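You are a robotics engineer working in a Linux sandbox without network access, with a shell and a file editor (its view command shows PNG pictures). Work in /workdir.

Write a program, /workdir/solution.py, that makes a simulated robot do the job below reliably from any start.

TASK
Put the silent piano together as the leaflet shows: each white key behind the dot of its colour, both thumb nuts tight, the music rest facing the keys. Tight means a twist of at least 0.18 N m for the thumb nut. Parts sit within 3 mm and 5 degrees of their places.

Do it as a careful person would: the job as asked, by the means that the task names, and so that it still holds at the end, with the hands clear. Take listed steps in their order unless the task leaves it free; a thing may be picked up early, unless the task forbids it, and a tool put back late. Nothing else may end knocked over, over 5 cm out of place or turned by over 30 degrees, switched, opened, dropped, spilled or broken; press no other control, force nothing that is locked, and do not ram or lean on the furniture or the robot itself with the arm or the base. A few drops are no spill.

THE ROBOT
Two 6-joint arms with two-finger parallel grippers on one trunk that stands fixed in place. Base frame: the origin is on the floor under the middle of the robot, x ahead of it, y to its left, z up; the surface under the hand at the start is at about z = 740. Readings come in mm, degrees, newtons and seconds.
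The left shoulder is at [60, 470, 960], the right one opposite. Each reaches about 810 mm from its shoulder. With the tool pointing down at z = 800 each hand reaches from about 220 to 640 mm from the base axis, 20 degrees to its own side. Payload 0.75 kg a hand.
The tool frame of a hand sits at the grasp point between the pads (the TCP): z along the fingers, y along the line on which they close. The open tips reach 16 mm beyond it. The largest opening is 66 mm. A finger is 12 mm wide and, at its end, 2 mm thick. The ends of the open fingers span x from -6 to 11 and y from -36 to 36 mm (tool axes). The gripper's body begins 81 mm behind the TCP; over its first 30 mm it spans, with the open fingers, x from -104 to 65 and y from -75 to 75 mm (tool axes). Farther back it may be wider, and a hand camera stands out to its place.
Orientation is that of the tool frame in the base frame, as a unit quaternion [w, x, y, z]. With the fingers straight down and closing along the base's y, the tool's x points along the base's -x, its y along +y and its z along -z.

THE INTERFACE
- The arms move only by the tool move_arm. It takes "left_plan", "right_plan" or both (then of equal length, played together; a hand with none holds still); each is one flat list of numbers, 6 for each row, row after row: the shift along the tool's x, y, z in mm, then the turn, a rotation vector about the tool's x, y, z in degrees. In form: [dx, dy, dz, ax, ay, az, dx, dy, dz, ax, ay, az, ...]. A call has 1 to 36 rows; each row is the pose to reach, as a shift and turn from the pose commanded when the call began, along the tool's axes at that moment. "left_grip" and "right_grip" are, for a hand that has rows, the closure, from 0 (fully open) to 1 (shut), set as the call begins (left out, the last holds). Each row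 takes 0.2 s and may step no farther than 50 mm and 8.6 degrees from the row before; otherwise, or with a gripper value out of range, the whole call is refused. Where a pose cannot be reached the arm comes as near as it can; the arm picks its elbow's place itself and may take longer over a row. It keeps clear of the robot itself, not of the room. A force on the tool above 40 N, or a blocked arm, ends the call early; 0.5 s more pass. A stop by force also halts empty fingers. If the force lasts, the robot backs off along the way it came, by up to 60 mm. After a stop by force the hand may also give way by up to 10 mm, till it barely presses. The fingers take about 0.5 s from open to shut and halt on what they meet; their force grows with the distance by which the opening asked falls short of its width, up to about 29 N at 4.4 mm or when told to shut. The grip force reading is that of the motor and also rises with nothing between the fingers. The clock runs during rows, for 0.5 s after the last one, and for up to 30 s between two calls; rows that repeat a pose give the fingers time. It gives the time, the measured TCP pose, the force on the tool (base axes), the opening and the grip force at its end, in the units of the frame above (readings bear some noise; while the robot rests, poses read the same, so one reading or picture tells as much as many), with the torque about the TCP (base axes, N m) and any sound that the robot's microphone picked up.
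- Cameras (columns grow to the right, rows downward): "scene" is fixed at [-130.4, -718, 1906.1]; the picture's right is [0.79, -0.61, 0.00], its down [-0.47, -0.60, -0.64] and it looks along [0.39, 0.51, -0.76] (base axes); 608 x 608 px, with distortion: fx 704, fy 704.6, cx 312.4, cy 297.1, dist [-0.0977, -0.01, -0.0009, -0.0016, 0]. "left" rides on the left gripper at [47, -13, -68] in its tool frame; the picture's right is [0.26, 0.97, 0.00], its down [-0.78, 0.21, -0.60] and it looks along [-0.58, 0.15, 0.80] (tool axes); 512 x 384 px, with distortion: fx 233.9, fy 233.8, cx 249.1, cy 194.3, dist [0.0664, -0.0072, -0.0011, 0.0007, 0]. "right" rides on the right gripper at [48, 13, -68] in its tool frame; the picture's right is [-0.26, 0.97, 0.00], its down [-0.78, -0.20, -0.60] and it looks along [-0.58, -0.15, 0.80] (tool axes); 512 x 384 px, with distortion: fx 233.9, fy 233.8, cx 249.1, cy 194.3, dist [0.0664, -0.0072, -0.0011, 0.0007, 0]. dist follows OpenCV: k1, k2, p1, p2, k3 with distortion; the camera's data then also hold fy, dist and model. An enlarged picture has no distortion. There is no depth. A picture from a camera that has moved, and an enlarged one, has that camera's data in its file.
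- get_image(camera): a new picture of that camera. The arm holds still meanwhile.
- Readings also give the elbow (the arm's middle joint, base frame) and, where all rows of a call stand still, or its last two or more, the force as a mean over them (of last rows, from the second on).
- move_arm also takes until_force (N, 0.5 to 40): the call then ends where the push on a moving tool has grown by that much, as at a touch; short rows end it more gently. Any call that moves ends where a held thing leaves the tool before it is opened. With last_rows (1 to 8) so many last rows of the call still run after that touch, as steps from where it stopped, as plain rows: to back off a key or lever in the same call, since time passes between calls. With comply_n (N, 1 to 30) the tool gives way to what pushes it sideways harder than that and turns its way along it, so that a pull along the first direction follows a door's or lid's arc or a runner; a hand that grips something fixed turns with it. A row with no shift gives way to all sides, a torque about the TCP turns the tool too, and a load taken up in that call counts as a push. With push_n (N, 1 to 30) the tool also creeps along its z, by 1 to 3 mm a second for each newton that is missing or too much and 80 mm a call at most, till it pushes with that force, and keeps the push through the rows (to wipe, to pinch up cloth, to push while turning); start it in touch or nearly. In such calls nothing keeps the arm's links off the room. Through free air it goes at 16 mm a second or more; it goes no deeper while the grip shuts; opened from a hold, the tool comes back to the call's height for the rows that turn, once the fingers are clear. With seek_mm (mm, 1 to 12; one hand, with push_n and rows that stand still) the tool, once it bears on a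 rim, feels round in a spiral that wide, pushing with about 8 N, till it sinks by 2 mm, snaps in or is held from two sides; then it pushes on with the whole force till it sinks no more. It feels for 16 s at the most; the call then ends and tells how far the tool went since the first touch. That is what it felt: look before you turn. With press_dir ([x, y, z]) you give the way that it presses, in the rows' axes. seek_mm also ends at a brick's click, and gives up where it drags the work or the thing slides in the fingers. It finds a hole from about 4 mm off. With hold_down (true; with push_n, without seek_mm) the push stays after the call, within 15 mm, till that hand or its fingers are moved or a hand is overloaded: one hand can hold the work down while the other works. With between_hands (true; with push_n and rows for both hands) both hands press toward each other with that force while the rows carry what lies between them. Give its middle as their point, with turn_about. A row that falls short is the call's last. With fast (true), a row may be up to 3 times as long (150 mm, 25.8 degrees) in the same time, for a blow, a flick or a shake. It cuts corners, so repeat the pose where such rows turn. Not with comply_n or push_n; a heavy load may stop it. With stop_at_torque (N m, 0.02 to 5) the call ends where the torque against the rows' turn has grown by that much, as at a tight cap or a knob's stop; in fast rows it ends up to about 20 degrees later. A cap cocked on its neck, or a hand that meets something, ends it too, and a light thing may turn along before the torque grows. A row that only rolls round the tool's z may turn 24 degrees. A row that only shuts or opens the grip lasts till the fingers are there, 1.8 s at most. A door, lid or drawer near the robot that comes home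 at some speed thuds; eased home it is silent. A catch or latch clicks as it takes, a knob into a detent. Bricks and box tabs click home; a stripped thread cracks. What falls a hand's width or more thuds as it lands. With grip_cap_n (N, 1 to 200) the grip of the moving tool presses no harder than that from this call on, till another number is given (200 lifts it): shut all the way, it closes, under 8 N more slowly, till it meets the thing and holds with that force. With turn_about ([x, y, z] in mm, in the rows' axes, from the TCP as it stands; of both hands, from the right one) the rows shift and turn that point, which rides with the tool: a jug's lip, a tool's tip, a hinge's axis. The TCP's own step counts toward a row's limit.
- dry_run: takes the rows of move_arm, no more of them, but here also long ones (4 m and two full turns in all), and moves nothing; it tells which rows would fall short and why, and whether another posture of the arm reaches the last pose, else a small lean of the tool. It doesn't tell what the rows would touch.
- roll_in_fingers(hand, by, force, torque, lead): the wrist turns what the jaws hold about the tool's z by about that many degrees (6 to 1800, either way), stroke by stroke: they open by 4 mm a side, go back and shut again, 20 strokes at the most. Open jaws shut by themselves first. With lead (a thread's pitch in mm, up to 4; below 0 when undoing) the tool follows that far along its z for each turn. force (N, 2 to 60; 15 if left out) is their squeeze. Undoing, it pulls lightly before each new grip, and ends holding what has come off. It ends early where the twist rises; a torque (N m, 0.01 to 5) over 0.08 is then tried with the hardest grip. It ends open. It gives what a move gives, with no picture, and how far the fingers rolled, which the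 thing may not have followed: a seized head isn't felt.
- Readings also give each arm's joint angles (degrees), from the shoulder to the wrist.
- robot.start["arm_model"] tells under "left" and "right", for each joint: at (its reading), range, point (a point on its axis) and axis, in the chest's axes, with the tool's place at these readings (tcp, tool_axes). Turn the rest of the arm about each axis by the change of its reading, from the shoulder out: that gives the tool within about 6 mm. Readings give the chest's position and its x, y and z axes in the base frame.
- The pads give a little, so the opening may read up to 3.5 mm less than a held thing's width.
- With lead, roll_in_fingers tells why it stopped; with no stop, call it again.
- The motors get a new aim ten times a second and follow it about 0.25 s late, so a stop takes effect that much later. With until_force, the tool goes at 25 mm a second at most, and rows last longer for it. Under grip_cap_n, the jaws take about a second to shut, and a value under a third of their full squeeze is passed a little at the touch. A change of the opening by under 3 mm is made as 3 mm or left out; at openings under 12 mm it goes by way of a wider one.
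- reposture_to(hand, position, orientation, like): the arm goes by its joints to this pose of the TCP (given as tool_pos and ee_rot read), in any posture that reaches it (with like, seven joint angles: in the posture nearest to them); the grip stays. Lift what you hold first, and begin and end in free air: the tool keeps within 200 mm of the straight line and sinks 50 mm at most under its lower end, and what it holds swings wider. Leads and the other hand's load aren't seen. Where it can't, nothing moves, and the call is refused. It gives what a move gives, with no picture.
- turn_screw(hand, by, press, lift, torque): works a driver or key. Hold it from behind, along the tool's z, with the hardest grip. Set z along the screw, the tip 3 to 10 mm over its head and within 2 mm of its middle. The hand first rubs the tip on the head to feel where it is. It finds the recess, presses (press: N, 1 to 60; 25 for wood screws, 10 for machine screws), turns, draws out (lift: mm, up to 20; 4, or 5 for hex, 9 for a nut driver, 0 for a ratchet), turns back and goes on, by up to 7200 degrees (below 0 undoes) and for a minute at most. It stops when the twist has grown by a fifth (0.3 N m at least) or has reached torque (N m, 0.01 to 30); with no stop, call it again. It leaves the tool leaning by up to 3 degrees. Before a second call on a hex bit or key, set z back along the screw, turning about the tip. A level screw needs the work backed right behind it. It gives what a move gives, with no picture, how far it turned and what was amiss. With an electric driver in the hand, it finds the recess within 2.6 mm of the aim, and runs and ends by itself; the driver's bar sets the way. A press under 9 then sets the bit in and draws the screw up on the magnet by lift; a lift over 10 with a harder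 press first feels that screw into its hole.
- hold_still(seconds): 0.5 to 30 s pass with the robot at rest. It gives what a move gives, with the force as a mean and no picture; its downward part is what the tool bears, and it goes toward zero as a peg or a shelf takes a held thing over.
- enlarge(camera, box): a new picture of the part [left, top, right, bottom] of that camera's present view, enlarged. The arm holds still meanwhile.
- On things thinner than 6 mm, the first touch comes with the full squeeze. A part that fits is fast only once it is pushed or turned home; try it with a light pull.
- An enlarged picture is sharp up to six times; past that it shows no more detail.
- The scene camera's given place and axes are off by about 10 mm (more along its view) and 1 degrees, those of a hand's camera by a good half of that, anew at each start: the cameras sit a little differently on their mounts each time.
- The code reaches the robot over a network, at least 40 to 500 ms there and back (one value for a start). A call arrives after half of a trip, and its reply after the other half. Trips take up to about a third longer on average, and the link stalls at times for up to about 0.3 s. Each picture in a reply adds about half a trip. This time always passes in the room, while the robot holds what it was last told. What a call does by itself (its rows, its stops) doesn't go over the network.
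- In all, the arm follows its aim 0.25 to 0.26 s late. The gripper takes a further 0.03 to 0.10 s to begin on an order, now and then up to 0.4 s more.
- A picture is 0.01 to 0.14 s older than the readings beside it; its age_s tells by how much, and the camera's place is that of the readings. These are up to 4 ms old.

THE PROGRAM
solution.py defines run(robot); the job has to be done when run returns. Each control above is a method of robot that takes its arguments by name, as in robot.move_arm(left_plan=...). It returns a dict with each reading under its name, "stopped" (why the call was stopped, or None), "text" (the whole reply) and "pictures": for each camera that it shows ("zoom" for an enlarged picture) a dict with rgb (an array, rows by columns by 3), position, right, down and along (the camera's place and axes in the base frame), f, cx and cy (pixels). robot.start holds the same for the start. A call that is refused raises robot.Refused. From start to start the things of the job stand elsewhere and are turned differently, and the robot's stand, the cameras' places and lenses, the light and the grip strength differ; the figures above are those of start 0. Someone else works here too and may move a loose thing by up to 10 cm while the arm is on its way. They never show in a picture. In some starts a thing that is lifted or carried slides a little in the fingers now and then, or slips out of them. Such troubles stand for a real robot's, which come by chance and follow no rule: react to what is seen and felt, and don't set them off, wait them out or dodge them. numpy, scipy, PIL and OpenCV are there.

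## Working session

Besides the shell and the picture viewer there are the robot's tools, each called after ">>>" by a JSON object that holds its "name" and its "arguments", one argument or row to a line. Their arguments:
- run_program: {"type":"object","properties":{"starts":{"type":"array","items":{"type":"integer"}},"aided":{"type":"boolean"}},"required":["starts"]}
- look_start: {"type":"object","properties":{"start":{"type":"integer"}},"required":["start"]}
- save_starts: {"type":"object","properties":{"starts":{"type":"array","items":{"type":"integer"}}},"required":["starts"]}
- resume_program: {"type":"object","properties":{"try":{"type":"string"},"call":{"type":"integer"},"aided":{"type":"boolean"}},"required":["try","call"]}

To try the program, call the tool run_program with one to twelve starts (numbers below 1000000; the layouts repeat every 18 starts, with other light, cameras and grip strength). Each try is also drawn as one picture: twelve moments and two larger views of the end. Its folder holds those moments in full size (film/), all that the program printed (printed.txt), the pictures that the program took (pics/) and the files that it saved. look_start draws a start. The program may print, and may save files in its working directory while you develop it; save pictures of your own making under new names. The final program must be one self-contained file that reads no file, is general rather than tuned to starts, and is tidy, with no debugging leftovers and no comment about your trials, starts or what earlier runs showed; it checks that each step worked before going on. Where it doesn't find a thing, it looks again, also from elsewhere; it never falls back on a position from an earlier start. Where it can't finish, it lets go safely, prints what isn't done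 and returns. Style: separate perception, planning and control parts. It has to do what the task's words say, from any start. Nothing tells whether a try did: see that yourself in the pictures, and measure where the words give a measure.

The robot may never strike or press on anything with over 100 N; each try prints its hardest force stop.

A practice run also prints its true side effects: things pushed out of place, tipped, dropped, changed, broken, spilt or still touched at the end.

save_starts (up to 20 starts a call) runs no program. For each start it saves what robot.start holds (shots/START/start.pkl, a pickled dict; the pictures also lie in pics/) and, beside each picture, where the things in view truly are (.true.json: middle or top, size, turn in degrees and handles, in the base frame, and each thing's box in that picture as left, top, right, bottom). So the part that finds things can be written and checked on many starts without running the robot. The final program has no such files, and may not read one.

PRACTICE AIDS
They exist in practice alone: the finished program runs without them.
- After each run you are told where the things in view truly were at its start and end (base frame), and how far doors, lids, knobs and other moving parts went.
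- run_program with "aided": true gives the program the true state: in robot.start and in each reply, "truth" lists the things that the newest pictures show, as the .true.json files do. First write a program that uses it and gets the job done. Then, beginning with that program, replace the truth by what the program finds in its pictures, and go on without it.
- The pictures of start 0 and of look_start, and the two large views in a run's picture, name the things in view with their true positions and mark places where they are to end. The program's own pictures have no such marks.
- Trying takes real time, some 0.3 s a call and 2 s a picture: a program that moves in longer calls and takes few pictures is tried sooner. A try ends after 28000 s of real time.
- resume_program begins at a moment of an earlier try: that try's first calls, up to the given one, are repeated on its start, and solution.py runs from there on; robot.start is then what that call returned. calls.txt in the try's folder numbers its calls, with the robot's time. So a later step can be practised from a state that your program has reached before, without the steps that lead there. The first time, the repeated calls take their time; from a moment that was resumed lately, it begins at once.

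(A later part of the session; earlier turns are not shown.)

```bash
cd /workdir; cp solution.py tmp/solution_018.py; rm -rf tmp/src_v10; cp -r src tmp/src_v10; cat src/*.py > tmp/cat.py; diff <(head -2805 solution.py) tmp/cat.py | head; sync; cat src/i_job.py
```

```text
# ======================================================================
# Control: turning a thumb nut
# ======================================================================

class Screwing:
    """Turns a nut down its stud, stroke by stroke. The hand swings about the stud, so it may lean to reach it."""

    TWIST, TIGHT, PLENTY = 0.28, 0.25, 0.33
    PITCH, THREAD_START, STUD_END = 1.0, 6.5, 8.0
    HOP, NEARLY_DOWN = 7.0, 1.5

    def __init__(self, scene, arm, nut, seat):
        self.scene, self.arm, self.nut, self.seat = scene, arm, nut, seat
        self.hold = turn("z", yaw_of(arm.tool() @ inverse(nut.grasp.hold))) @ nut.grasp.hold
        self.firm_hold = self.hold if nut.grasp.tilt else self.hold @ shift(x=-3.0)
        self.home = apply(scene.bed.pose @ seat.pose, (0, 0, 0))
        low, high = stroke_range(arm.chain, Relief(scene), pose(self.home), self.hold)
        self.stroke = np.clip((high - low) // 30 * 30, 30, 300)
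        self.end = min(low + (high - low - self.stroke) / 2, max(low, -LEAST_STROKE))
        self.height, self.correction, self.pull = self.THREAD_START, np.zeros(3), np.zeros(3)
        self.idle_torques = None

    def grip_point(self):
        return (self.arm.tool() @ inverse(self.hold))[:3, 3]

    def angle(self):
        return self.end - 30 + (yaw_of(self.arm.tool() @ inverse(self.hold)) - self.end + 30) % 360

    def tool_at(self, point, angle):
        return pose(point) @ turn("z", angle) @ self.hold

    def swing(self, centre, by, move, fast, **options):
        """Swing the hand about the upright through `centre`; it shifts by `move` early on."""
        start = pose(-centre) @ self.arm.goal()
        fractions = np.linspace(0, 1, int(abs(by) / (24 if fast else 8)) + 2)[1:]
        self.arm.sweep([pose(centre + move * min(3 * f, 1)) @ turn("z", f * by) @ start for f in fractions], fast=fast, **options)

    def centre(self):
        return (self.arm.goal() @ inverse(self.hold))[:3, 3]

    def twist(self, centre, by, move=np.zeros(3), fast=False):
        """Turn the nut clockwise; tells whether its twist stopped the hand."""
        try:
            self.swing(centre, by, move + UP * self.PITCH * by / 360, fast, stop_at_torque=self.TWIST)
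        except Stopped:
            return True
        return False

    def held_at(self):
        """Where the nut in the fingers is seen to be, from its seat, in the base's axes."""
        picture = self.arm.picture()
        self.scene.measure_hold(picture, self.nut)
        self.scene.follow_bed(picture)
        return (self.nut.pose - self.scene.bed.pose @ self.seat.pose)[:3, 3]

    def comes_off(self):
        """Try with a light pull whether the nut is still free of the thread; if it isn't, the hand goes back down."""
        down = self.arm.goal()
        self.arm.rise(14.0, 3.0)
        if self.held_at()[2] > self.STUD_END + 3.5:
            return True
        self.arm.slide(down, 3.0)
        return False

    def start(self):
        """Set the held nut, which hovers over the stud, on the thread and give it a first stroke."""
        arm, nut = self.arm, self.nut
        height = self.seat.offsets(self.scene.bed.pose, arm.tool() @ nut.in_hand)[0, 2]
        nut.holder, nut.stud = None, self.seat
        arm.slide(raised(arm.goal(), self.THREAD_START - 2.5 - height), 2.0)
        for rubs in range(3):
            at = self.held_at()
            if at[2] + max(np.hypot(*at[:2]) - 1.0, 0) < self.STUD_END - 0.7 + 0.4 * rubs:
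                break
            if rubs < 2:
                arm.rub(shift(*np.clip(-at[:2], -3, 3)) @ arm.goal())
            elif self.comes_off():
                nut.holder, nut.stud = arm.hand, None
                raise Trouble("the thumb nut didn't go on its stud")
        self.twist((arm.goal() @ nut.in_hand)[:3, 3], self.end)

    def sight(self):
        """Correct the nut's height on the stud by a picture; tells whether that showed it."""
        height = self.scene.height_on_stud(self.arm.picture(), self.nut, self.height)
        if height is not None:
            self.height = max((self.height + height) / 2, 0.0)
        return height is not None

    def nut_point(self):
        return apply(self.scene.bed.pose @ self.seat.pose, self.height * UP)

    def hover(self):
        """The posture from which the work can be taken up again."""
        return self.arm.chain.joints(self.tool_at(self.nut_point() + HOVER * UP, self.end + self.stroke))

    def regrip(self):
        """Swing back with open fingers and bring them around the nut anew, learning how far the arm lands off."""
        arm, start = self.arm, self.end + self.stroke
        arm.grip(NUT_CLEAR)
        astray = np.linalg.norm((self.grip_point() - self.nut_point())[:2]) > 6
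        if astray:
            arm.rise(20.0)
            self.sight()
        if start - self.angle() > 5:
            self.swing(self.grip_point(), start - self.angle(), self.HOP * UP, fast=self.nut.grasp.tilt == 0)
        for height, allowed in ((20.0 if astray else self.HOP, 2.0), (20.0, 2.5), (20.0, 3.5)):
            point = self.nut_point()
            arm.ease(self.tool_at(point + self.correction, start), height)
            miss = self.grip_point() - point
            self.correction = np.clip(self.correction - 0.5 * miss, -4, 4) if miss[2] < arm.BLOCKED else self.correction / 2
            self.sight()
            if np.abs(self.grip_point() - self.nut_point()).max() < allowed:
                return
        raise Trouble("the fingers didn't get around the thumb nut")

    def squeeze(self):
        self.arm.grip(0.0)
        if abs(self.arm.opening - NUT_SIZE + 1) > 2.5:
            raise Trouble("the fingers didn't close on the thumb nut")

    def turn_on(self):
        """One stroke, steered so that it doesn't drag the bed. Tells whether the nut's twist stopped it.

        A nut that is nearly down is taken in the middle of the pads, so that its twist can't prise it out of them.
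        """
        self.hold = self.firm_hold if self.height < self.NEARLY_DOWN else self.hold
        self.regrip()
        self.squeeze()
        before, angle = self.grip_point(), self.angle()
        far_to_go = self.nut.grasp.tilt == 0 and self.height > self.NEARLY_DOWN + self.PITCH * self.stroke / 360
        stopped = self.twist(self.centre(), -self.stroke, self.pull, far_to_go)
        dragged, lead = self.grip_point() - before, self.PITCH * (angle - self.angle()) / 360
        if not stopped:
            homeward = np.clip((self.home - self.nut_point()) * (0.2, 0.2, 0), -1, 1)
            self.pull = np.clip(self.pull + 0.5 * (homeward - lead * UP - dragged), -3, 3)
            self.scene.bed.pose = shift(*dragged[:2] / 2) @ self.scene.bed.pose
        self.height = max(self.height - lead, 0.0)
        return stopped

    def feel(self):
        """Yields the torque about the upright after each of a few small steps."""
        centre = self.centre()
        for _ in range(int(min(self.stroke, 42) // 6)):
            with suppress(Stopped):
                self.swing(centre, -6, np.zeros(3), fast=False)
            yield self.arm.moment[2]

    def twist_taken(self):
        """The twist that the nut takes: what small steps need with it, beyond what they need with open fingers."""
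        if self.idle_torques is None:
            self.regrip()
            self.idle_torques = list(self.feel())
        self.regrip()
        self.squeeze()
        most = 0.0
        for torque, idle in zip(self.feel(), self.idle_torques):
            most = max(most, torque - idle)
            if most > self.PLENTY:
                break
        return most

    def tighten(self):
        """Go on until the nut is down and takes the wanted twist, or has had the fingers slip round it for two turns."""
        unchecked = slipped = 0
        for _ in range(int(4200 / self.stroke)):
            stopped = self.turn_on()
            unchecked += self.stroke * (self.height < 0.8)
            if self.height < self.NEARLY_DOWN and (stopped or unchecked >= 240):
                slipped += max(unchecked, 120) * (self.height < 0.5)
                if self.twist_taken() > self.TIGHT or slipped > 900:
                    return
                unchecked = 0
        raise Trouble("the thumb nut doesn't get tight")


# ======================================================================
# Control: handling the parts
# ======================================================================

class Job(Rig):
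    """Fits the parts one after the other, checking each move by sight."""

    CAPTURE = {"white": 1.1, "black": 1.0, "rail": 1.2, "nut": 0.8, "rest": 1.1}
    SEATED = 2.5
    MOST_BED_MOVES = 7

    def __init__(self, robot):
        super().__init__(robot)
        self.screwing = self.home = None
        self.bed_moves = Counter()

    def survey(self):
        super().survey()
        self.home = level(self.scene.bed.pose)

    def close_on(self, arm, part, grasp):
        """Bring the open fingers beside a part and shut them on it."""
        tool, outward, correction = grasp.tool(part.pose), part.pose[:3, :3] @ grasp.outward, np.zeros(3)
        for height, allowed in ((25.0, 2.2), (14.0, 2.8), (14.0, 4.5)):
            arm.ease(pose(correction) @ tool, height, outward)
            miss = (arm.tool() - tool)[:3, 3]
            if np.linalg.norm(miss) < allowed and abs(miss @ outward) < 3.3:
                break
            correction -= np.clip(0.4 * miss, -1.5, 1.5)
        else:
            raise Trouble(f"the fingers didn't get beside the {part.name}")
        arm.grip(0.0)
        if not -4.5 < arm.opening - grasp.width < 2.5:
            if arm.opening < 1.0 and part.loose():
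                part.lose()
            arm.grip(grasp.opening)
            raise Trouble(f"the fingers didn't close on the {part.name}")
        across_pads = to_vector(inverse(arm.tool()) @ tool) * (1, 0, 1, 0, 1, 0)
        part.holder, part.grasp, part.in_hand, part.misses = arm.hand, grasp, from_vector(across_pads) @ inverse(grasp.hold), 0
        part.failures[arm.hand, grasp] -= 1

    def fetch(self, pick):
        """Take a part from where it lies and see how it sits in the fingers."""
        scene, part, grasp, arm = self.scene, pick.part, pick.grasp, self.arms[pick.hand]
        planned = part.pose
        part.failures[arm.hand, grasp] += 1
        self.travel(arm, arm.chain.joints(grasp.tool(planned, HOVER)), grasp.opening)
        picture = arm.picture()
        scene.confirm(picture, part)
        if max(gap(planned, part.pose)) > 6 or scene.watch(picture, but=part):
            part.failures[arm.hand, grasp] -= 0.8
            raise Trouble(f"the {part.name} or its neighbour has moved")
        part.last_pose = part.pose
        self.close_on(arm, part, grasp)
        arm.rise(16.0 if part.flat() else HOVER)
        scene.measure_hold(arm.picture(), part)

    def hand_over(self, part):
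        """Pass a part that is held by a side or its bottom to the other hand, a step toward turning it upright."""
        scene, giver, held = self.scene, self.arms[part.holder], part.grasp
        plan = Planner(scene).exchange(part, Hold(giver.hand, held, inverse(part.in_hand), 0.0))
        if plan.pose is None or part.misses >= TRIES_PER_HOLD:
            part.misses += 1
            return self.set_down(part, part.last_pose)
        taker, grasp = self.arms[plan.hand], plan.grasp
        part.misses += 1
        part.failures[taker.hand, grasp] += 1
        self.travel(giver, giver.chain.joints(plan.pose @ inverse(part.in_hand)))
        scene.measure_hold(giver.picture(), part)
        way_out = pose(STANDOFF * part.pose[:3, :3] @ held.outward) @ giver.goal()
        self.go(taker, taker.chain.joints(grasp.tool(part.pose, STANDOFF)), grasp.opening + 14)
        try:
            taker.slide(grasp.tool(part.pose, HOVER + 10))
            scene.sight_offered(taker.picture(), part)
            self.close_on(taker, part, grasp)
        except Trouble:
            taker.grip(grasp.opening + 14)
            taker.slide(grasp.tool(part.pose, STANDOFF))
            raise
        giver.grip(held.opening + 10)
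        giver.slide(way_out)
        self.park(giver)
        scene.measure_hold(taker.picture(), part)

    def let_go(self, arm, part):
        part.pose, part.holder = arm.tool() @ part.in_hand, None
        arm.grip(part.grasp.release)
        arm.rise(HOVER)

    def set_down(self, part, spot):
        """Lay the held part on the table. If it doesn't come to lie flat there, look what is in the way."""
        scene, arm = self.scene, self.arms[part.holder]
        part.failures[arm.hand, part.grasp] += part.misses
        part.relays += 1
        self.travel(arm, arm.chain.joints(raised(spot, 14.0) @ inverse(part.in_hand)))
        arm.slide(raised(spot, -1.0) @ inverse(part.in_hand), 4.0)
        self.let_go(arm, part)
        part.pose = level(part.pose) if stands_flat(spot) else part.pose
        with suppress(Trouble):
            scene.confirm(arm.picture(), part)
        if part.pose is None or (stands_flat(spot) and not part.flat()):
            scene.bad_spots.append(apply(spot, part.shape.middle))
            for picture in self.views_of(part.shape.padded(60, 40), spot, 1):
                scene.review(picture)
            raise Trouble(f"the {part.name} doesn't lie as it was put down")

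    def sight_on_bed(self, arm, part):
        picture = arm.picture()
        self.scene.measure_hold(picture, part)
        self.scene.follow_bed(picture)

    def align(self, arm, part, seat):
        """Bring a part's holes just above their pins."""
        bed, tolerance, correction = self.scene.bed, self.CAPTURE[part.kind], np.zeros(3)

        def miss():
            offsets = seat.offsets(bed.pose, arm.tool() @ part.in_hand)
            return max(np.linalg.norm(offsets[:, :2], axis=1).max(), np.abs(offsets[:, 2] - seat.depth - 4).max() / 3)

        for attempt in range(3):
            for again in range(4):
                tool = raised(seat.nearest(bed.pose, arm.tool() @ part.in_hand), seat.depth + 4) @ inverse(part.in_hand)
                arm.ease(pose(correction) @ tool, 20.0 if part.kind == "black" else 12.0)
                if miss() < tolerance * (1 + 0.1 * again):
                    break
                correction += 0.25 * np.clip((tool - arm.tool())[:3, 3], -2, 2)
            self.sight_on_bed(arm, part)
            if miss() < tolerance * (1.3 + 0.3 * attempt):
                return
        raise Trouble(f"the {part.name} doesn't come over its pins")

    def lower(self, arm, part, delivery):
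        """Take a part down over its pins. If it lands on them, rub it about lightly until the holes find them."""
        scene, seat = self.scene, delivery.seat
        bottom = raised(arm.goal(), delivery.lift - seat.depth - 4)
        for rubs in range(3):
            arm.slide(bottom, 3.5)
            scene.measure_hold(arm.picture(), part)
            offsets = seat.offsets(scene.bed.pose, part.pose)
            aside = np.abs(offsets[:, :2]).max()
            if offsets[:, 2].max() + np.ptp(offsets[:, 2]) < seat.depth - 3.5 and aside < 5:
                return
            if aside > 3.5 or rubs == 2:
                raise Trouble(f"the {part.name} didn't go over its pins")
            goal = seat.nearest(scene.bed.pose, part.pose)
            bottom = pose(-0.5 * goal[:3, :2] @ offsets[:, :2].mean(0)) @ raised(goal, delivery.lift) @ inverse(part.in_hand)
            arm.slide(raised(bottom, seat.depth - 6 - delivery.lift), 3.5)
            arm.rub(arm.goal())

    def insert(self, part, delivery):
        """Lower the held part over its pins and leave it there."""
        scene, seat, arm = self.scene, delivery.seat, self.arms[part.holder]
        part.misses += 1
        self.travel(arm, arm.chain.joints(raised(delivery.pose, seat.depth + 18) @ inverse(part.in_hand)))
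        self.sight_on_bed(arm, part)
        self.align(arm, part, seat)
        if part.kind == "nut":
            self.screwing = Screwing(scene, arm, part, seat)
            self.screwing.start()
            return self.finish_nut()
        self.lower(arm, part, delivery)
        self.let_go(arm, part)
        self.settle(arm, part, seat)

    def height_in_seat(self, arm, part, seat):
        """How high a part stands on its pins, seen from where the hand is or else from farther off."""
        height = self.scene.above_seat(arm.picture(), part, seat)
        for picture in self.views_of(part.shape, part.pose, 2) if height is None else ():
            height = self.scene.above_seat(picture, part, seat)
            if height is not None:
                break
        if height is None or height > seat.depth - 3:
            raise Trouble(f"the {part.name} isn't on its pins")
        return height

    def settle(self, arm, part, seat):
        """See that a part has sunk to its seat, and press it home with shut fingers if it hasn't."""
        for presses in range(3):
            height = self.height_in_seat(arm, part, seat)
            if height < self.SEATED + presses:
                return self.scene.join(part, seat)
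            tool = seat.nearest(self.scene.bed.pose, part.pose) @ part.touch(part.grasp)
            self.travel(arm, arm.chain.joints(raised(tool, height + 18)))
            arm.grip(0.0)
            arm.ease(tool, height + 8)
            arm.rise(25.0, **arm.closure(part.grasp.opening))
        raise Trouble(f"the {part.name} doesn't sink to its seat")

    def finish_nut(self):
        arm, nut = self.screwing.arm, self.screwing.nut
        self.screwing.tighten()
        arm.grip(NUT_CLEAR)
        arm.rise(HOVER)
        self.scene.join(nut, nut.stud)

    def resume_nut(self):
        """Go back to a nut that was left on its stud, if it is still there."""
        scene, screwing, nut = self.scene, self.screwing, self.screwing.nut
        self.travel(screwing.arm, screwing.hover(), NUT_CLEAR)
        if not screwing.sight() and screwing.height > screwing.THREAD_START - 1:
            nut.stud = None
            nut.lose()
            raise Trouble("the thumb nut has come off its stud")
        self.finish_nut()

    def drag(self, part):
        """Pull a part out of a tight place with the shut fingertips on its top."""
        hand, tool, move = Planner(self.scene).drag(part)
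        arm = self.arms[hand]
        part.relays += 1
        self.travel(arm, arm.chain.joints(raised(tool, 20.0)))
        arm.grip(0.0)
        arm.ease(raised(tool, -3.0), 15.0)
        arm.slide(pose(move) @ arm.goal(), 5.0)
        arm.rise(HOVER)
        part.pose = pose(move) @ part.pose
        part.lose()
        self.search(most=6)

    def tow(self, arm, goal):
        """Slide the gripped bed toward a goal, in legs that are short until it follows. Tells whether it got there."""
        bed = self.scene.bed
        hold, opening, stride = inverse(level(bed.pose)) @ arm.tool(), arm.opening, 12.0
        for _ in range(24):
            start = bed.pose = level(arm.tool() @ inverse(hold))
            way, twist = (goal - start)[:3, 3], np.clip(wrap(yaw_of(goal) - yaw_of(start)), -2, 2)
            if np.linalg.norm(way) < 7:
                return True
            if abs(arm.opening - opening) > 2.5 or gap(arm.tool(), arm.chain.tool(arm.q + arm.give))[0] > 60:
                break
            grip = (start @ hold)[:3, 3]
            arm.haul(pose(grip + min(stride, np.linalg.norm(way)) * unit(way) + UP) @ turn("z", twist) @ pose(-grip) @ start @ hold)
            stride = np.clip(3 * np.linalg.norm(arm.tool()[:2, 3] - grip[:2]) - 8, 12, 60)
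        return False

    def slide_bed(self, slide):
        """Take hold of the seated rail and slide the bed over the table with it."""
        scene, arm, grasp = self.scene, self.arms[slide.hand], slide.grasp
        bed, rail = scene.bed, scene.rail
        rail.failures[arm.hand, grasp] += 2
        self.travel(arm, arm.chain.joints(grasp.tool(bed.pose @ rail.seat.pose, HOVER)), grasp.opening)
        scene.follow_bed(arm.picture())
        rail.pose = bed.pose @ rail.seat.pose
        self.close_on(arm, rail, grasp)
        rail.holder, in_hand = None, inverse(arm.tool()) @ bed.pose
        try:
            rail.failures[arm.hand, grasp] -= self.tow(arm, slide.goal)
        finally:
            arm.relax()
            bed.pose, bed.misses = level(arm.tool() @ in_hand), 0
            arm.grip(grasp.opening)
            arm.rise(HOVER)
        scene.follow_bed(arm.picture())

    def bed_move(self, parts):
        """What is to be done first about the bed's place: it comes near for the nuts, and goes back before the rest."""
        kind = parts[0].kind
        if kind not in ("nut", "rest") or self.bed_moves[kind] >= self.MOST_BED_MOVES:
            return None
        planner = SlidePlanner(self.scene)
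        plan = planner.toward_hands(parts) if kind == "nut" else planner.homeward(self.home)
        self.bed_moves[kind] += plan is not None
        return plan

    def check_on_pins(self, part, seat, way):
        """Look from close by at a part that has dropped onto its pins, and see it home."""
        arm, part.grasp = self.arms[way.hand], way.grasp
        part.misses += TRIES_PER_HOLD
        self.travel(arm, arm.chain.joints(way.grasp.tool(part.pose, HOVER)), way.grasp.release)
        self.settle(arm, part, seat)

    def take_up(self, parts):
        """With empty hands: see to a fallen part or a half-turned nut, else fetch the next part."""
        scene, planner = self.scene, Planner(self.scene)
        strays = [part for part in scene.parts if part.loose() and not part.flat()]
        for stray in strays:
            seat = stray in parts and stray.kind != "nut" and stray.misses <= TRIES_PER_HOLD and scene.pinned_seat(stray)
            if seat and (way := planner.inspection(stray)).cost < np.inf:
                return self.check_on_pins(stray, seat, way)
            pick = planner.rescue(stray)
            if pick.hand:
                return self.fetch(pick)
        ready = [part for part in parts if part.loose() and part.flat()]
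        on_bed = [stray for stray in strays if scene.bed.covers(apply(stray.pose, stray.shape.points)).any()]
        if any(part.stud for part in parts):
            return self.resume_nut()
        if on_bed or not ready:
            return self.drag((on_bed or [stray for stray in strays if stray in parts])[0])
        plan = self.bed_move(ready) or planner.next_pick(ready)
        if isinstance(plan, Slide):
            return self.slide_bed(plan)
        self.fetch(plan)
        if plan.spot is not None:
            self.set_down(plan.part, plan.spot)

    def deliver(self, part, due):
        """Get rid of the held part: to the other hand, to the table or, if that is `due`, to its seat."""
        if part.grasp.quarter_turns:
            return self.hand_over(part)
        delivery = Planner(self.scene).delivery(part, due)
        if delivery.seat is None:
            self.set_down(part, delivery.pose)
        else:
            self.insert(part, delivery)

    def step(self, parts):
        """One move toward seating one of the parts."""
        scene = self.scene
        for wanted in ([scene.bed], parts):
            if all(part.pose is None for part in wanted):
                self.search()
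            if all(part.pose is None for part in wanted):
                raise Trouble(f"the {wanted[0].name} is not to be seen")
        if scene.held() is None:
            self.take_up(parts)
        while scene.held() is not None:
            self.deliver(scene.held(), scene.held() in parts)

    def recover(self):
        """Get clear of the work after a setback, and look for what it has made go missing."""
        scene, part = self.scene, self.scene.held()
        if part is not None:
            arm = self.arms[part.holder]
            arm.grip(0.0)
            if abs(arm.opening - part.grasp.width + 1) > 3.5:
                part.pose = arm.tool() @ part.in_hand
                part.lose()
        elif self.screwing and self.screwing.nut.stud:
            self.screwing.arm.grip(NUT_CLEAR)
        relief = Relief(scene)
        for arm in self.arms.values():
            if relief.room(arm.tool(), hand_points(round(arm.opening))[0]) < HOVER:
                arm.rise(30.0)
        if scene.held() is None:
            self.search(most=6)

    def unseated(self, kind):
        return [part for part in self.scene.parts if part.kind == kind and part.seat is None]

    def fit_all(self, kind):
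        """Seat all parts of a kind, retrying after setbacks."""
        setbacks = 0
        for _ in range(20 + 6 * len(self.unseated(kind))):
            try:
                self.step(self.unseated(kind))
                setbacks = 0
            except Trouble:
                setbacks += 1
                if setbacks > 8:
                    raise
                with suppress(Trouble):
                    self.recover()
            if not self.unseated(kind):
                return
        raise Trouble(f"the {self.unseated(kind)[0].name} doesn't get to its place")

    def withdraw(self):
        """Put down whatever is still held and take the hands clear."""
        with suppress(Trouble):
            self.recover()
        for _ in range(3):
            if self.scene.held() is not None:
                with suppress(Trouble):
                    self.scene.bed.pose = self.scene.bed.last_pose if self.scene.bed.pose is None else self.scene.bed.pose
                    self.deliver(self.scene.held(), due=False)
        for arm in sorted(self.arms.values(), key=lambda arm: abs(arm.tool()[1, 3])):
            with suppress(Trouble):
                self.park(arm)


def run(robot):
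    job = Job(robot)
    try:
        job.survey()
        for kind in STEPS:
            job.fit_all(kind)
    except (Trouble, robot.Refused) as trouble:
        left = Counter(part.name for kind in STEPS for part in job.unseated(kind))
        print(f"Stopped: {trouble}. Not fitted: {', '.join(f'{count} x {name}' for name, count in left.items())}.")
    else:
        print("The piano is put together.")
    job.withdraw()
```

```bash
cd /workdir; cat src/h_job.py src/g_arm.py; sed -n '2806,$p' solution.py | head -90
```

```text
# ======================================================================
# Control: moving about and looking over the table
# ======================================================================

class Rig:
    """Both arms and the scene they work in."""

    CELLS = grid(np.arange(220.0, 821, 30), np.arange(-720.0, 721, 30), [TABLE_Z])

    def __init__(self, robot):
        self.arms = {hand: Arm(robot, hand) for hand in HANDS}
        self.scene = Scene({hand: arm.chain for hand, arm in self.arms.items()})
        self.views = {hand: Views(arm.chain, arm.side) for hand, arm in self.arms.items()}
        self.lenses, self.survey_pictures = {}, []
        self.sought = self.unseen = self.used = None

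    def travel(self, arm, goal, opening=None):
        """Go to a posture by a free way, with the other arm out of the way."""
        for other in self.arms.values():
            if other is not arm:
                self.park(other)
        self.go(arm, goal, opening)

    def go(self, arm, goal, opening=None):
        load = self.scene.held()
        load = load if load and load.holder == arm.hand else None
        way = route(arm.chain, Relief(self.scene), arm.q, arm.in_reach(goal), max(arm.opening, opening or 0), load)
        if way is None:
            raise Trouble(f"no free way for the {arm.hand} arm")
        arm.follow(way, 22.0 if load else 36.0, **(arm.closure(opening) if opening else {}))
        if load:
            load.pose = arm.tool() @ load.in_hand

    def park(self, arm):
        place = np.array([300.0, arm.side * 470.0, 960.0])
        if np.linalg.norm(arm.tool()[:3, 3] - place) > 60:
            goal = arm.chain.joints(pointing(place, 180))
            self.go(arm, np.r_[goal[:5], np.clip(arm.q[5], -150, 150)])

    def look_from(self, arm, posture):
        self.travel(arm, posture, Arm.WIDEST)
        picture = self.lenses[arm.hand] = arm.picture()
        if self.scene.table is None:
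            self.scene.study(picture)
            self.survey_pictures.append(picture.table_only())
        else:
            self.scene.review(picture)
        return picture

    def best_view(self, points, interest, used):
        """The free arm and the unused posture that would show the most of interest."""
        held = self.scene.held()
        worth = {hand: views.worth(self.lenses[hand], points, interest, self.arms[hand].q) * ~used[hand]
                 for hand, views in self.views.items() if not (held and held.holder == hand)}
        hand = max(worth, key=lambda hand: worth[hand].max())
        best = worth[hand].argmax()
        used[hand] |= self.views[hand].travel(self.views[hand].postures[best]) < 25
        return self.arms[hand], self.views[hand].postures[best]

    def no_views(self):
        return {hand: np.zeros(len(views.postures), bool) for hand, views in self.views.items()}

    def views_of(self, shape, T, count):
        """Pictures of a shape at T from one place after another."""
        points, used = apply(T, underside(shape)), self.no_views()
        for _ in range(count):
            arm, posture = self.best_view(points, np.ones(len(points)), used)
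            self.travel(arm, posture, Arm.WIDEST)
            yield arm.picture()

    def survey(self):
        """Calibrate both arms on the bed, then look around until every part is found."""
        scene = self.scene
        for arm in self.arms.values():
            arm.grip(Arm.WIDEST)
            self.lenses[arm.hand] = arm.picture()
        interest = np.exp(-((self.CELLS[:, 0] - 450) / 220) ** 2 - (self.CELLS[:, 1] / 200) ** 2)
        for arm in self.arms.values():
            views = self.views[arm.hand]
            used = np.zeros(len(views.postures), bool)
            for _ in range(12):
                sightings = sum(hand == arm.hand and landmark == scene.bed.landmark
                                for hand, _, landmark, *_ in scene.calibration.sightings)
                if scene.bed.pose is None:
                    sight = views.sight(self.lenses[arm.hand], self.CELLS, 520)
                    best = (sight @ interest).argmax()
                    interest[sight[best]] *= 0.5
                elif sightings < 2 or scene.calibration.doubt(arm.hand) > 0.6:
                    best = self.telling_view(arm, used, sightings)
                else:
                    break
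                used[best] = True
                self.look_from(arm, views.postures[best])
        if scene.bed.pose is None:
            raise Trouble("the key bed is not to be seen")
        self.search(least=4, most=26)
        scene.table = TableMap(self.survey_pictures, scene)

    def telling_view(self, arm, used, sightings):
        """The view of the bed that would tell the most about an arm's errors."""
        scene, views, bed = self.scene, self.views[arm.hand], self.scene.bed
        shown = views.sight(self.lenses[arm.hand], apply(bed.pose, bed.template.points), 460).mean(1) * ~used
        choices = np.nonzero(shown >= min(0.55, 0.9 * shown.max()) if sightings else shown == shown.max())[0]
        noise = 2 * scene.calibration.MODEL_ERROR
        gains = [np.linalg.slogdet(noise + scene.calibration.spread(arm.hand, q, bed.pose, bed.landmark))[1]
                 for q in views.postures[choices]]
        return choices[np.argmax(gains + 2 * shown[choices] - views.travel(arm.q)[choices] / 300)]

    def search(self, least=0, most=16):
        """Look at the table from new places, the likeliest first, until no part is missing."""
        scene = self.scene
        if set(scene.missing()) != self.sought:
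            self.unseen, self.used = np.ones(len(self.CELLS)), self.no_views()
        for count in range(most):
            if count >= least and not scene.missing():
                break
            points = scene.next_hint() if count < 3 or count % 2 else None
            if points is None:
                points, interest = self.CELLS, self.unseen * scene.likelihood(self.CELLS)
            else:
                interest = np.ones(len(points))
            self.unseen *= scene.still_open(self.look_from(*self.best_view(points, interest, self.used)), self.CELLS)
        self.sought = set(scene.missing())


# ======================================================================
# Control: the arms
# ======================================================================

class Arm:
    """One arm, steered joint by joint so that its sag and friction are made up for."""

    WIDEST, BLOCKED = 66.0, 4.5
    WHOLE_PICTURE = [0.0, 0.0, 512.0, 384.0]
    LEAST_STEP = np.array([0.05, 0.06, 0.08, 0.15, 0.15, 0.15])
    RUN_UP = np.array([0.6, 0.0, 0.0, 0.8, 0.0, 1.0])

    def __init__(self, robot, hand):
        self.robot, self.hand = robot, hand
        start = robot.start
        shoulder = np.array(start["chest position"]) + start["arm_model"][hand]["point"][1]
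        self.side = np.sign(shoulder[1])
        self.signs = np.array([-self.side, 1, 1, -self.side, 1, -self.side])
        self.nominal = Chain(shoulder)
        self.read(start)
        lens = start["pictures"][hand]
        camera = pose(lens["position"], orthonormal(np.array([lens["right"], lens["down"], lens["along"]]).T))
        self.chain = Chain(shoulder, inverse(self.nominal.tool(self.q)) @ camera)
        self.aim, self.wanted, self.since, self.direction = None, self.q, self.q, np.zeros(6)
        self.learned, self.give, self.table_colours = np.zeros((2, 6)), np.zeros(6), []

    def read(self, reply):
        """Take the joint angles from a reply, sharpened by the finer reading of the tool's pose."""
        w, x, y, z = reply[f"{self.hand}_ee_rot"]
        tool = pose(reply[f"{self.hand}_tool_pos"], Rotation.from_quat([x, y, z, w]).as_matrix())
        q = self.signs * np.delete(reply[f"{self.hand}_joint angles"], 2)
        weights = 1 / np.array([0.12, 0.12, 0.12, 0.06, 0.06, 0.06])
        slopes = np.vstack([self.nominal.jacobian(q, tool) * weights[:, None], np.eye(6) / 0.035])
        misses = np.r_[to_vector(inverse(self.nominal.tool(q)) @ tool) * weights, np.zeros(6)]
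        self.q = q + np.linalg.lstsq(slopes, misses, rcond=None)[0]
        self.opening = float(reply[f"{self.hand}_grip_width"])
        self.moment = np.array(reply[f"{self.hand}_moment"], float)

    def tool(self):
        return self.chain.tool(self.q)

    def picture(self):
        """An undistorted picture, taken anew if the arm had not yet come to rest."""
        data = self.robot.enlarge(camera=self.hand, box=self.WHOLE_PICTURE)["pictures"]["zoom"]
        if np.linalg.norm(apply(self.nominal.tool(self.q), self.chain.mount[:3, 3]) - data["position"]) > 3:
            self.read(self.robot.hold_still(seconds=0.5))
            data = self.robot.enlarge(camera=self.hand, box=self.WHOLE_PICTURE)["pictures"]["zoom"]
        colour = table_colour(data["rgb"])
        if colour is not None and len(self.table_colours) < 8:
            self.table_colours.append(colour)
        gain = COLOURS[TABLE] / np.median(self.table_colours or [COLOURS[TABLE]], axis=0)
        picture = Picture(data, self.hand, self.q, self.opening, gain)
        picture.place(self.chain, 4)
        return picture

    def anchor(self):
        """Command the pose that the arm stands in, so that later rows count from a known pose."""
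        aim = self.nominal.tool(self.q - self.lag(self.q, np.zeros(6)))
        x, y, z, w = Rotation.from_matrix(aim[:3, :3]).as_quat()
        self.read(self.robot.reposture_to(hand=self.hand, position=aim[:3, 3].tolist(), orientation=[w, x, y, z],
                                          like=np.insert(self.signs * self.q, 2, 0).tolist()))
        self.aim, self.wanted, self.since, self.direction = aim, self.q, self.q, np.zeros(6)

    def lag(self, q, direction):
        """How far each joint stands beyond its command after moving that way (0: at rest)."""
        torque = self.nominal.gravity(q)
        sag = 0.2 * np.array([0, 1, 0, 0, 0, 0]) + torque * (0, 0.125, 0.17, 1.3, 1.3, 0)
        friction = np.array([0.12, 0.15, 0.35, 0.15, 0.22, 0.25]) + np.abs(torque) * (0, 0.085, 0, 0, 0, 0)
        learned = ((1 + direction) * self.learned[0] + (1 - direction) * self.learned[1]) / 2
        return sag - direction * friction + learned - self.give

    def play(self, aims, **options):
        """Send commanded poses as rows, in as many calls as they need."""
        rows, most_turn = [], 25.0 if options.get("fast") else 8.3
        for aim in aims:
            last = rows[-1] if rows else self.aim
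            distance, angle = gap(last, aim)
            count = int(max(distance / 48, angle / most_turn)) + 1
            rows += [between(last, aim, k / count) for k in range(1, count + 1)]
        while rows:
            count = 1
            while count < min(len(rows), 36) and gap(self.aim, rows[count])[1] < 178 - most_turn:
                count += 1
            plan = [float(value) for row in rows[:count] for value in to_vector(inverse(self.aim) @ row)]
            reply = self.robot.move_arm(**{f"{self.hand}_plan": plan}, **options)
            self.read(reply)
            self.aim, rows = rows[count - 1], rows[count:]
            if reply["stopped"]:
                self.aim = None
                raise Stopped(f"the {self.hand} arm was {reply['stopped']}")
            if "out of reach" in reply["text"]:
                self.aim = None
                if rows:
                    raise Trouble(f"the {self.hand} arm fell short")

    def in_reach(self, postures):
        if np.isnan(postures).any():
            raise Trouble(f"the {self.hand} arm can't reach that far")
        return postures

    def aims(self, postures):
        """What to command so that the joints pass through these postures."""
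        aims = []
        for q in postures:
            moved = np.abs(q - self.since) > self.LEAST_STEP
            self.direction = np.where(moved, np.sign(q - self.since), self.direction)
            self.since, self.wanted = np.where(moved, q, self.since), q
            aims.append(self.nominal.tool(q - self.lag(q, self.direction)))
        return aims

    def paced(self, way, pace):
        """Postures along a way at up to `pace` mm a row, closer together toward its end."""
        tools = [self.nominal.tool(q) for q in self.in_reach(way)]
        lengths = [max(distance, 4.5 * angle * pace / 30, 1e-6) for distance, angle in map(gap, tools, tools[1:])]
        marks = np.r_[0, np.cumsum(lengths)]
        stations, stride = [marks[-1]], min(pace, 2.0)
        while stations[0] > 1.3 * stride:
            stations.insert(0, stations[0] - stride)
            stride = min(pace, 2.2 * stride)
        return np.stack([np.interp(stations, marks, angles) for angles in way.T], axis=1)

    def follow(self, way, pace=30.0, **options):
        if self.aim is None:
            self.anchor()
        self.play(self.aims(self.paced(np.vstack([self.wanted, way]), pace)), **options)

    def goal(self):
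        """The pose that the tool was last sent to."""
        return self.chain.tool(self.q if self.aim is None else self.wanted)

    def slide(self, T, pace=12.0, **options):
        """Move the tool straight to a pose."""
        self.follow(straight(self.chain, self.goal(), T), pace, **options)

    def rise(self, height, pace=12.0, **options):
        self.slide(self.chain.hoisted(self.goal(), height), pace, **options)

    def sweep(self, tools, **options):
        """Move the tool through poses, one a row."""
        if self.aim is None:
            self.anchor()
        self.play(self.aims(self.in_reach(self.chain.joints(np.stack(tools)))), **options)

    def ease(self, T, height=12.0, up=UP):
        """Come down to a pose with every joint sliding one way, which makes its friction repeatable."""
        if self.aim is None:
            self.anchor()
        top, goal, below = (self.chain.joints(pose(z * up) @ T) for z in (height, 0, -height))
        onward = np.where(below >= goal, 1, -1)
        start = top - onward * np.maximum(self.RUN_UP - onward * (goal - top), 0) * (self.RUN_UP > 0)
        postures = np.vstack([self.paced(np.stack([self.wanted, start]), 12.0), self.paced(np.stack([start, goal]), 3.5)])
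        self.play(self.aims(postures))
        if (self.tool() - T)[:3, 3] @ up < self.BLOCKED:
            miss = np.clip(self.q - goal, -0.6, 0.6) * np.array([self.direction > 0, self.direction < 0])
            self.learned = np.clip(self.learned + 0.3 * miss, -0.9, 0.9)

    def haul(self, T):
        """Move toward a pose against a heavy load. What the joints give under it is added to the commands that follow."""
        self.slide(T, 8.0)
        self.give = self.give + (self.wanted - self.q) * (1, 1, 1, 1, 1, 0)
        self.wanted = self.since = self.q

    def relax(self):
        """Stop pulling at a load, and stay where the tool has got to."""
        self.give = np.zeros(6)
        self.anchor()

    def rub(self, centre, radius=2.0):
        """Take the tool once round a small level circle about a pose."""
        self.sweep([shift(radius * np.cos(a), radius * np.sin(a)) @ centre for a in np.linspace(0, 2 * np.pi, 11)] + [centre])

    def closure(self, opening):
        return {f"{self.hand}_grip": float(np.clip(1 - opening / self.WIDEST, 0, 1))}

    def grip(self, opening, **options):
        if self.aim is None:
            self.anchor()
        self.play([self.aim], **self.closure(opening), **options)


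# ---------------------------------------------------------------- development only
import pickle, time, traceback, os
np.set_printoptions(precision=2, suppress=True, linewidth=200)
LOG = {'calls': [], 'pics': 0}; LAST = {}
NOTES = open('notes.txt', 'w')
def note(*a): print('[%d %.0f]' % (len(LOG['calls']), LOG.get('clock', 0)), *a, file=NOTES, flush=True)
CAP = [2000]
class Spy:
    def __init__(s, r): s.r = r; s.start = r.start; s.Refused = r.Refused
    def __getattr__(s, n):
        def f(**kw):
            if LOG.get('clock', 0) > CAP[0]: raise TimeoutError('cap')
            rep = getattr(s.r, n)(**kw)
            LOG['calls'].append((n, kw, {k: v for k, v in rep.items() if k != 'pictures'})); LOG['clock'] = rep.get('clock', LOG.get('clock', 0))
            if n == 'enlarge': LAST.update(rep['pictures']['zoom'], hand=kw['camera'], call=len(LOG['calls']), truth=rep.get('truth')); LOG['pics'] += 1
            elif n != 'get_image':
                lines = [t for t in rep['text'].split('\n') if not t.startswith(('left_', 'right_', 'chest', 'clock')) and 'joints allow' not in t and t.strip()]
                if rep.get('stopped') or 'reach' in rep['text'] or n not in ('move_arm', 'reposture_to') or 'sound' in rep['text'] or 'heard' in rep['text']: note(n, rep.get('stopped'), lines)
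            return rep
        return f
_picture = Arm.picture
def picture(self, *a, **k):
    p = _picture(self, *a, **k); p.number = LOG['pics'] - 1
    LAST.update(q=p.q, opening=p.opening, gain=COLOURS[TABLE] / np.median(self.table_colours or [COLOURS[TABLE]], axis=0), parts=snapshot(JOB[0]))
    pickle.dump(LAST, open('p_%d.pkl' % p.number, 'wb')); return p
Arm.picture = picture
JOB = []
def snapshot(job):
    sc = job.scene
    return [(p.name, p.pose, p.holder, p.in_hand, None if p.seat is None else sc.seats.index(p.seat), None if p.grasp is None else p.grasps.index(p.grasp), p.last_pose) for p in sc.parts]
def state(job):
    return dict(chains={h: (a.chain.shoulder, a.chain.mount, a.chain.errors.copy()) for h, a in job.arms.items()},
                parts=snapshot(job), learned={h: a.learned.copy() for h, a in job.arms.items()},
                colours={h: list(a.table_colours) for h, a in job.arms.items()}, table=None if job.scene.table is None else (job.scene.table.inland, job.scene.table.heights))
def traced(cls, name, before=None, after=None):
    f = getattr(cls, name)
    def g(self, *a, **k):
        b = before(self, *a, **k) if before else None
        try: r = f(self, *a, **k)
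        except Trouble as e:
            if not getattr(e, 'noted', 0): e.noted = 1; note('TROUBLE in', name, e)
            raise
        if after: after(self, b, r, *a, **k)
        return r
    setattr(cls, name, g)
def gdesc(part, g):
    tip = (g.hold @ PAD)[:3, 3]; return '%.0f,%.0f,%.0f/%d yaw%.0f' % (*tip, g.tilt, yaw_of(g.hold)) + (' rescue%s' % g.outward.round() if g.rescue else '')
traced(Job, 'fetch', lambda s, pk: note('FETCH', pk.part.name, pk.hand, gdesc(pk.part, pk.grasp), 'cost %.1f' % pk.cost, 'at', pk.part.pose[:2, 3], '' if pk.spot is None else 'relay to %s' % pk.spot[:2, 3]))
traced(Job, 'insert', lambda s, p, d: note('INSERT', p.name, d.seat.pose[:3, 3], 'lift %.1f' % d.lift, 'q', s.arms[p.holder].chain.joints(d.pose @ inverse(p.in_hand)).round()))
traced(Job, 'set_down', lambda s, p, T: note('SET DOWN', p.name, T[:2, 3]))
traced(Job, 'step')
traced(Job, 'drag', lambda s, p: note('DRAG', p.name, p.pose[:3, 3], p.pose[2, :3]))
traced(Rig, 'look_from', None, lambda s, b, r, arm, q: note('look', arm.hand, 'pic', r.number, 'doubt %.2f' % s.scene.calibration.doubt(arm.hand), 'missing', [p.name[:5] for p in s.scene.missing()] if len(s.scene.missing()) < 6 else len(s.scene.missing())))
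traced(Arm, 'ease', None, lambda s, b, r, T, *a: note('  ease', to_vector(pose(-T[:3, 3]) @ s.tool() @ pose(rotation=T[:3, :3].T)), 'dq', s.q - s.chain.joints(T), s.direction.astype(int)))
traced(Arm, 'grip', None, lambda s, b, r, o, **k: note('  grip', o, '->', s.opening))
FITS = []
traced(Scene, 'close_fit', None, lambda s, b, r, *a: FITS.append('%d/%.2f' % (r.count, r.share)))
def fits(): t = ' '.join(FITS); FITS.clear(); return t
traced(Scene, 'confirm', lambda s, pic, p: p.pose, lambda s, b, r, pic, p: note('  confirm', p.name, 'pic', pic.number, to_vector(inverse(b) @ p.pose), fits()))
traced(Scene, 'measure_hold', lambda s, pic, p: p.in_hand, lambda s, b, r, pic, p: note('  hold pic', pic.number, to_vector(inverse(b) @ p.in_hand), fits()))
traced(Scene, 'above_seat', None, lambda s, b, r, pic, p, seat: note('  above_seat pic', pic.number, r, seat.offsets(s.bed.pose, p.pose).ravel(), fits()))
def _off(s, b, r, arm, p):
    seat = min(s.scene.open_seats(p), key=lambda seat: np.abs(seat.offsets(s.scene.bed.pose, p.pose)[:, :2]).max()); note('  offsets', seat.offsets(s.scene.bed.pose, p.pose).ravel())
traced(Job, 'sight_on_bed', None, _off)
def run(robot):
    t0, c0 = time.time(), time.process_time(); spy = Spy(robot); job = Job(spy); job.robot = spy; JOB.append(job)
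    try: main(job)
    except Exception: print(traceback.format_exc()[-700:]); note(traceback.format_exc())
    finally:
        LOG['state'] = state(job); LOG['start'] = dict(robot.start); pickle.dump(LOG, open('log.pkl', 'wb'))
        print('real %.0f cpu %.0f pics %d' % (time.time() - t0, time.process_time() - c0, LOG['pics']), 'mem', __import__('resource').getrusage(0).ru_maxrss // 1024)
def restore(job, S):
    sc = job.scene
    for h, a in job.arms.items():
        a.chain.shoulder, a.chain.mount, a.chain.errors = S['chains'][h][0], S['chains'][h][1], S['chains'][h][2].copy(); a.table_colours = list(S['colours'][h]); a.learned = S['learned'][h].copy()
    for p, (n, T, holder, in_hand, seat, grasp, *_) in zip(sc.parts, S['parts']):
        p.pose, p.last_pose, p.holder, p.in_hand, p.grasp = T, T, holder, in_hand, None if grasp is None else p.grasps[grasp]
        if seat is not None: sc.join(p, sc.seats[seat])
    t = sc.table = TableMap.__new__(TableMap); t.inland, t.heights = S['table']
def surveyed(job):
    key = '/workdir/cache/%s.pkl' % '_'.join('%.1f' % v for v in job.robot.start['pictures']['scene']['position'])
    if os.path.exists(key):
        restore(job, pickle.load(open(key, 'rb'))); job.home = level(job.scene.bed.pose)
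        for a in job.arms.values(): a.grip(66.0); job.lenses[a.hand] = a.picture()
    else:
        job.survey(); LOG['surveyed'] = (key, state(job))
def zoom(arm,P,size):
    C=arm.chain.camera(arm.q); X=apply(inverse(C),P); u=X[:2]/X[2]*234+[249,194]; w=np.clip(size/X[2]*234/2,45,250)
```

```bash
cd /workdir; n=$(wc -l < dev/trace.py); echo $n; tail -n +$((2805+n+1)) solution.py > dev/e11.py; cat dev/e11.py | head -120; cat src/a_geometry.py | head -60
```

```text
115
def full(job):
    job.survey(); LOG['surveyed'] = state(job); note('SURVEYED', [(p.name[:3], None if p.pose is None else p.pose[:2, 3].round().tolist()) for p in job.scene.parts]); print('survey %.0f' % LOG['clock'], end='; ')
    for kind in STEPS:
        try: job.fit_all(kind); print('%s %.0f' % (kind, LOG['clock']), end='; ')
        except (Trouble, job.robot.Refused) as e:
            out = '%s FAILED (%d left) %s %.0f' % (kind, len(job.unseated(kind)), e, LOG['clock']); note(out); print(out, end='; ')
            if kind in ('rail',) or job.scene.held(): break
    job.withdraw()
def drop(job, part, mode, rng):
    sc = job.scene; planner = Planner(sc)
    giver = min((g for g in planner.givers(part) if g.grasp.exact), key=lambda g: g.cost)
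    job.fetch(Pick(part, giver.hand, giver.grasp, 0, None)); arm = job.arms[part.holder]; relief = Relief(sc); axes = part.lies[0].pose
    for _ in range(600):
        if mode == 'bed': T = shift(*(sc.bed.pose[:2, 3] + rng.uniform(-150, 150, 2)), TABLE_Z) @ turn('z', rng.uniform(0, 360)) @ axes
        else: T = shift(*rng.uniform(-25, 25, 2)) @ part.last_pose @ inverse(axes) @ turn('z', rng.uniform(-10, 10)) @ turn('x', mode * (1 if part.kind == 'rest' else rng.choice([-1, 1]))) @ axes
        pts = np.concatenate([apply(inverse(part.in_hand), np.concatenate(hand_points(40))), underside(part.shape)])
        T = raised(T, 20 - relief.room(T, pts)); tool = T @ inverse(part.in_hand)
        if np.isfinite(strain(arm.chain, tool)) and sc.table.from_edge(apply(T, part.shape.middle)) > 70 and T[2, 3] < TABLE_Z + 100: break
    else: raise Trouble('no drop pose')
    job.travel(arm, arm.chain.joints(tool)); note('DROP', part.name, mode, T[:3, 3])
    part.pose = arm.tool() @ part.in_hand; part.lose(); arm.grip(50.0); arm.rise(25.0)
def put_right(job, part):
    sc = job.scene; seen = []
    for k in range(7):
        try:
            if part.pose is None: job.search(most=5)
            if part.pose is None: return 'not found %s' % seen
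            if sc.held() is None:
                seen.append((round(part.pose[2, 3] - TABLE_Z), round(lean_of(part.pose))))
                if all(p.flat() for p in sc.parts if p.loose()): return 'ok %s' % seen
                job.take_up([])
            while sc.held(): job.deliver(sc.held(), False)
        except Trouble as e:
            note('TROUBLE', e); seen.append(str(e)[-28:])
            with suppress(Trouble): job.recover()
    return 'FAILED %s' % seen
def lay(job, nut, slant):
    sc = job.scene; relief = Relief(sc, [nut]); opts = []; here = shift(*apply(nut.pose, (0, 0, 8))[:2], TABLE_Z)
    for g in nut.grasps:
        if g.rescue and abs(np.degrees(np.arccos(g.outward[2])) - slant) < 1 and nut.pose[2, :3] @ g.outward > 0.68:
            side = np.degrees(np.arctan2(g.outward[1], g.outward[0]))
            lie = shift(z=NUT_SIZE / 2) @ turn('y', -90) @ inverse(shift(z=9) @ turn('z', side)) if slant == 45 else nut.lies[2].pose
            for h in HANDS:
                c0 = strain(sc.chains[h], g.tool(nut.pose))
                if c0 < np.inf and relief.hand_room(g.tool(nut.pose), g.opening) > 1:
                    for yaw in range(0, 360, 30):
                        T = here @ turn('z', yaw) @ lie
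                        if relief.hand_room(g.tool(T), g.opening) > 1: opts.append((c0 + strain(sc.chains[h], g.tool(T)) + gap(g.tool(T), g.tool(nut.pose))[1] / 1000, h, g, T))
    if not opts or min(o[0] for o in opts) == np.inf: raise Trouble('no way to lay')
    _, h, g, T = min(opts, key=lambda o: o[0]); job.fetch(Pick(nut, h, g, 0, None)); job.set_down(nut, T)
def drill(job):
    surveyed(job); sc = job.scene; rng = np.random.default_rng(int(abs(job.robot.start['pictures']['scene']['position'][0]) * 10))
    pick = lambda kind: (lambda ps: ps[rng.integers(len(ps))])([p for p in sc.parts if p.kind == kind and p.pose is not None])
    def roomy():
        nuts = [p for p in sc.parts if p.kind == 'nut' and p.pose is not None]; return max(nuts, key=lambda n: len(Planner(sc).givers(n)))
    for kind, mode in [('nut', 1), ('nut', 2), ('black', 'drag'), ('nut', 'drag'), ('nut', 'bed'), ('rest', 'bed'), ('nut', 60), ('rail', 'bed'), ('rest', 30)]:
        if LOG.get('clock', 0) > 1150 or sc.held(): break
        part = roomy() if kind == 'nut' else pick(kind)
        try:
            if mode in (1, 2):
                lay(job, part, 45)
                if mode == 2: lay(job, part, 135)
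                note('LAID', part.pose[:3, 3], part.pose[2, :3]); part.lose()
            elif mode == 'drag': b = part.pose; job.drag(part); print('drag', part.name, None if part.pose is None else (part.pose - b)[:2, 3]); continue
            else: drop(job, part, mode, rng)
        except Trouble as e:
            print(kind, mode, 'no drop', e)
            with suppress(Trouble): job.recover()
        t = LOG['clock']; r = put_right(job, part); print(part.name, mode, r, '%.0f s' % (LOG['clock'] - t)); note('RESULT', r)
    job.withdraw()
def main(job):
    key = '/workdir/cache/%s.pkl' % '_'.join('%.1f' % v for v in job.robot.start['pictures']['scene']['position'])
    (drill if os.path.exists(key) else full)(job)
from collections import Counter, namedtuple
from contextlib import suppress
from copy import copy
from functools import cached_property, lru_cache
from itertools import combinations, product

import cv2
import numpy as np
from scipy.spatial import ConvexHull, KDTree
from scipy.spatial.transform import Rotation

HANDS = ("left", "right")
UP = np.array([0.0, 0.0, 1.0])


class Trouble(Exception):
    """A step didn't go as planned; the job looks again and retries."""


class Stopped(Trouble):
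    """A move ended early: at a touch, at a torque, or because the load left the hand."""


# ======================================================================
# Geometry.  Lengths are in mm; poses are 4 x 4 matrices.
# ======================================================================

def pose(position=(0, 0, 0), rotation=None):
    """One pose, or a stack of them for a stack of positions."""
    T = np.tile(np.eye(4), np.shape(position)[:-1] + (1, 1))
    T[..., :3, 3] = position
    if rotation is not None:
        T[..., :3, :3] = rotation
    return T


def turn(axis, degrees):
    """The pose that turns about the x, y or z axis."""
    c, s = np.cos(np.radians(degrees)), np.sin(np.radians(degrees))
    i, j = {"x": (1, 2), "y": (2, 0), "z": (0, 1)}[axis]
    T = np.eye(4)
    T[i, i], T[i, j], T[j, i], T[j, j] = c, -s, s, c
    return T


def shift(x=0.0, y=0.0, z=0.0):
    return pose((x, y, z))


def raised(T, height):
    return shift(z=height) @ T


def inverse(T):
    return pose(-T[:3, :3].T @ T[:3, 3], T[:3, :3].T)


def apply(T, points):
    return np.asarray(points, float) @ T[:3, :3].T + T[:3, 3]
```

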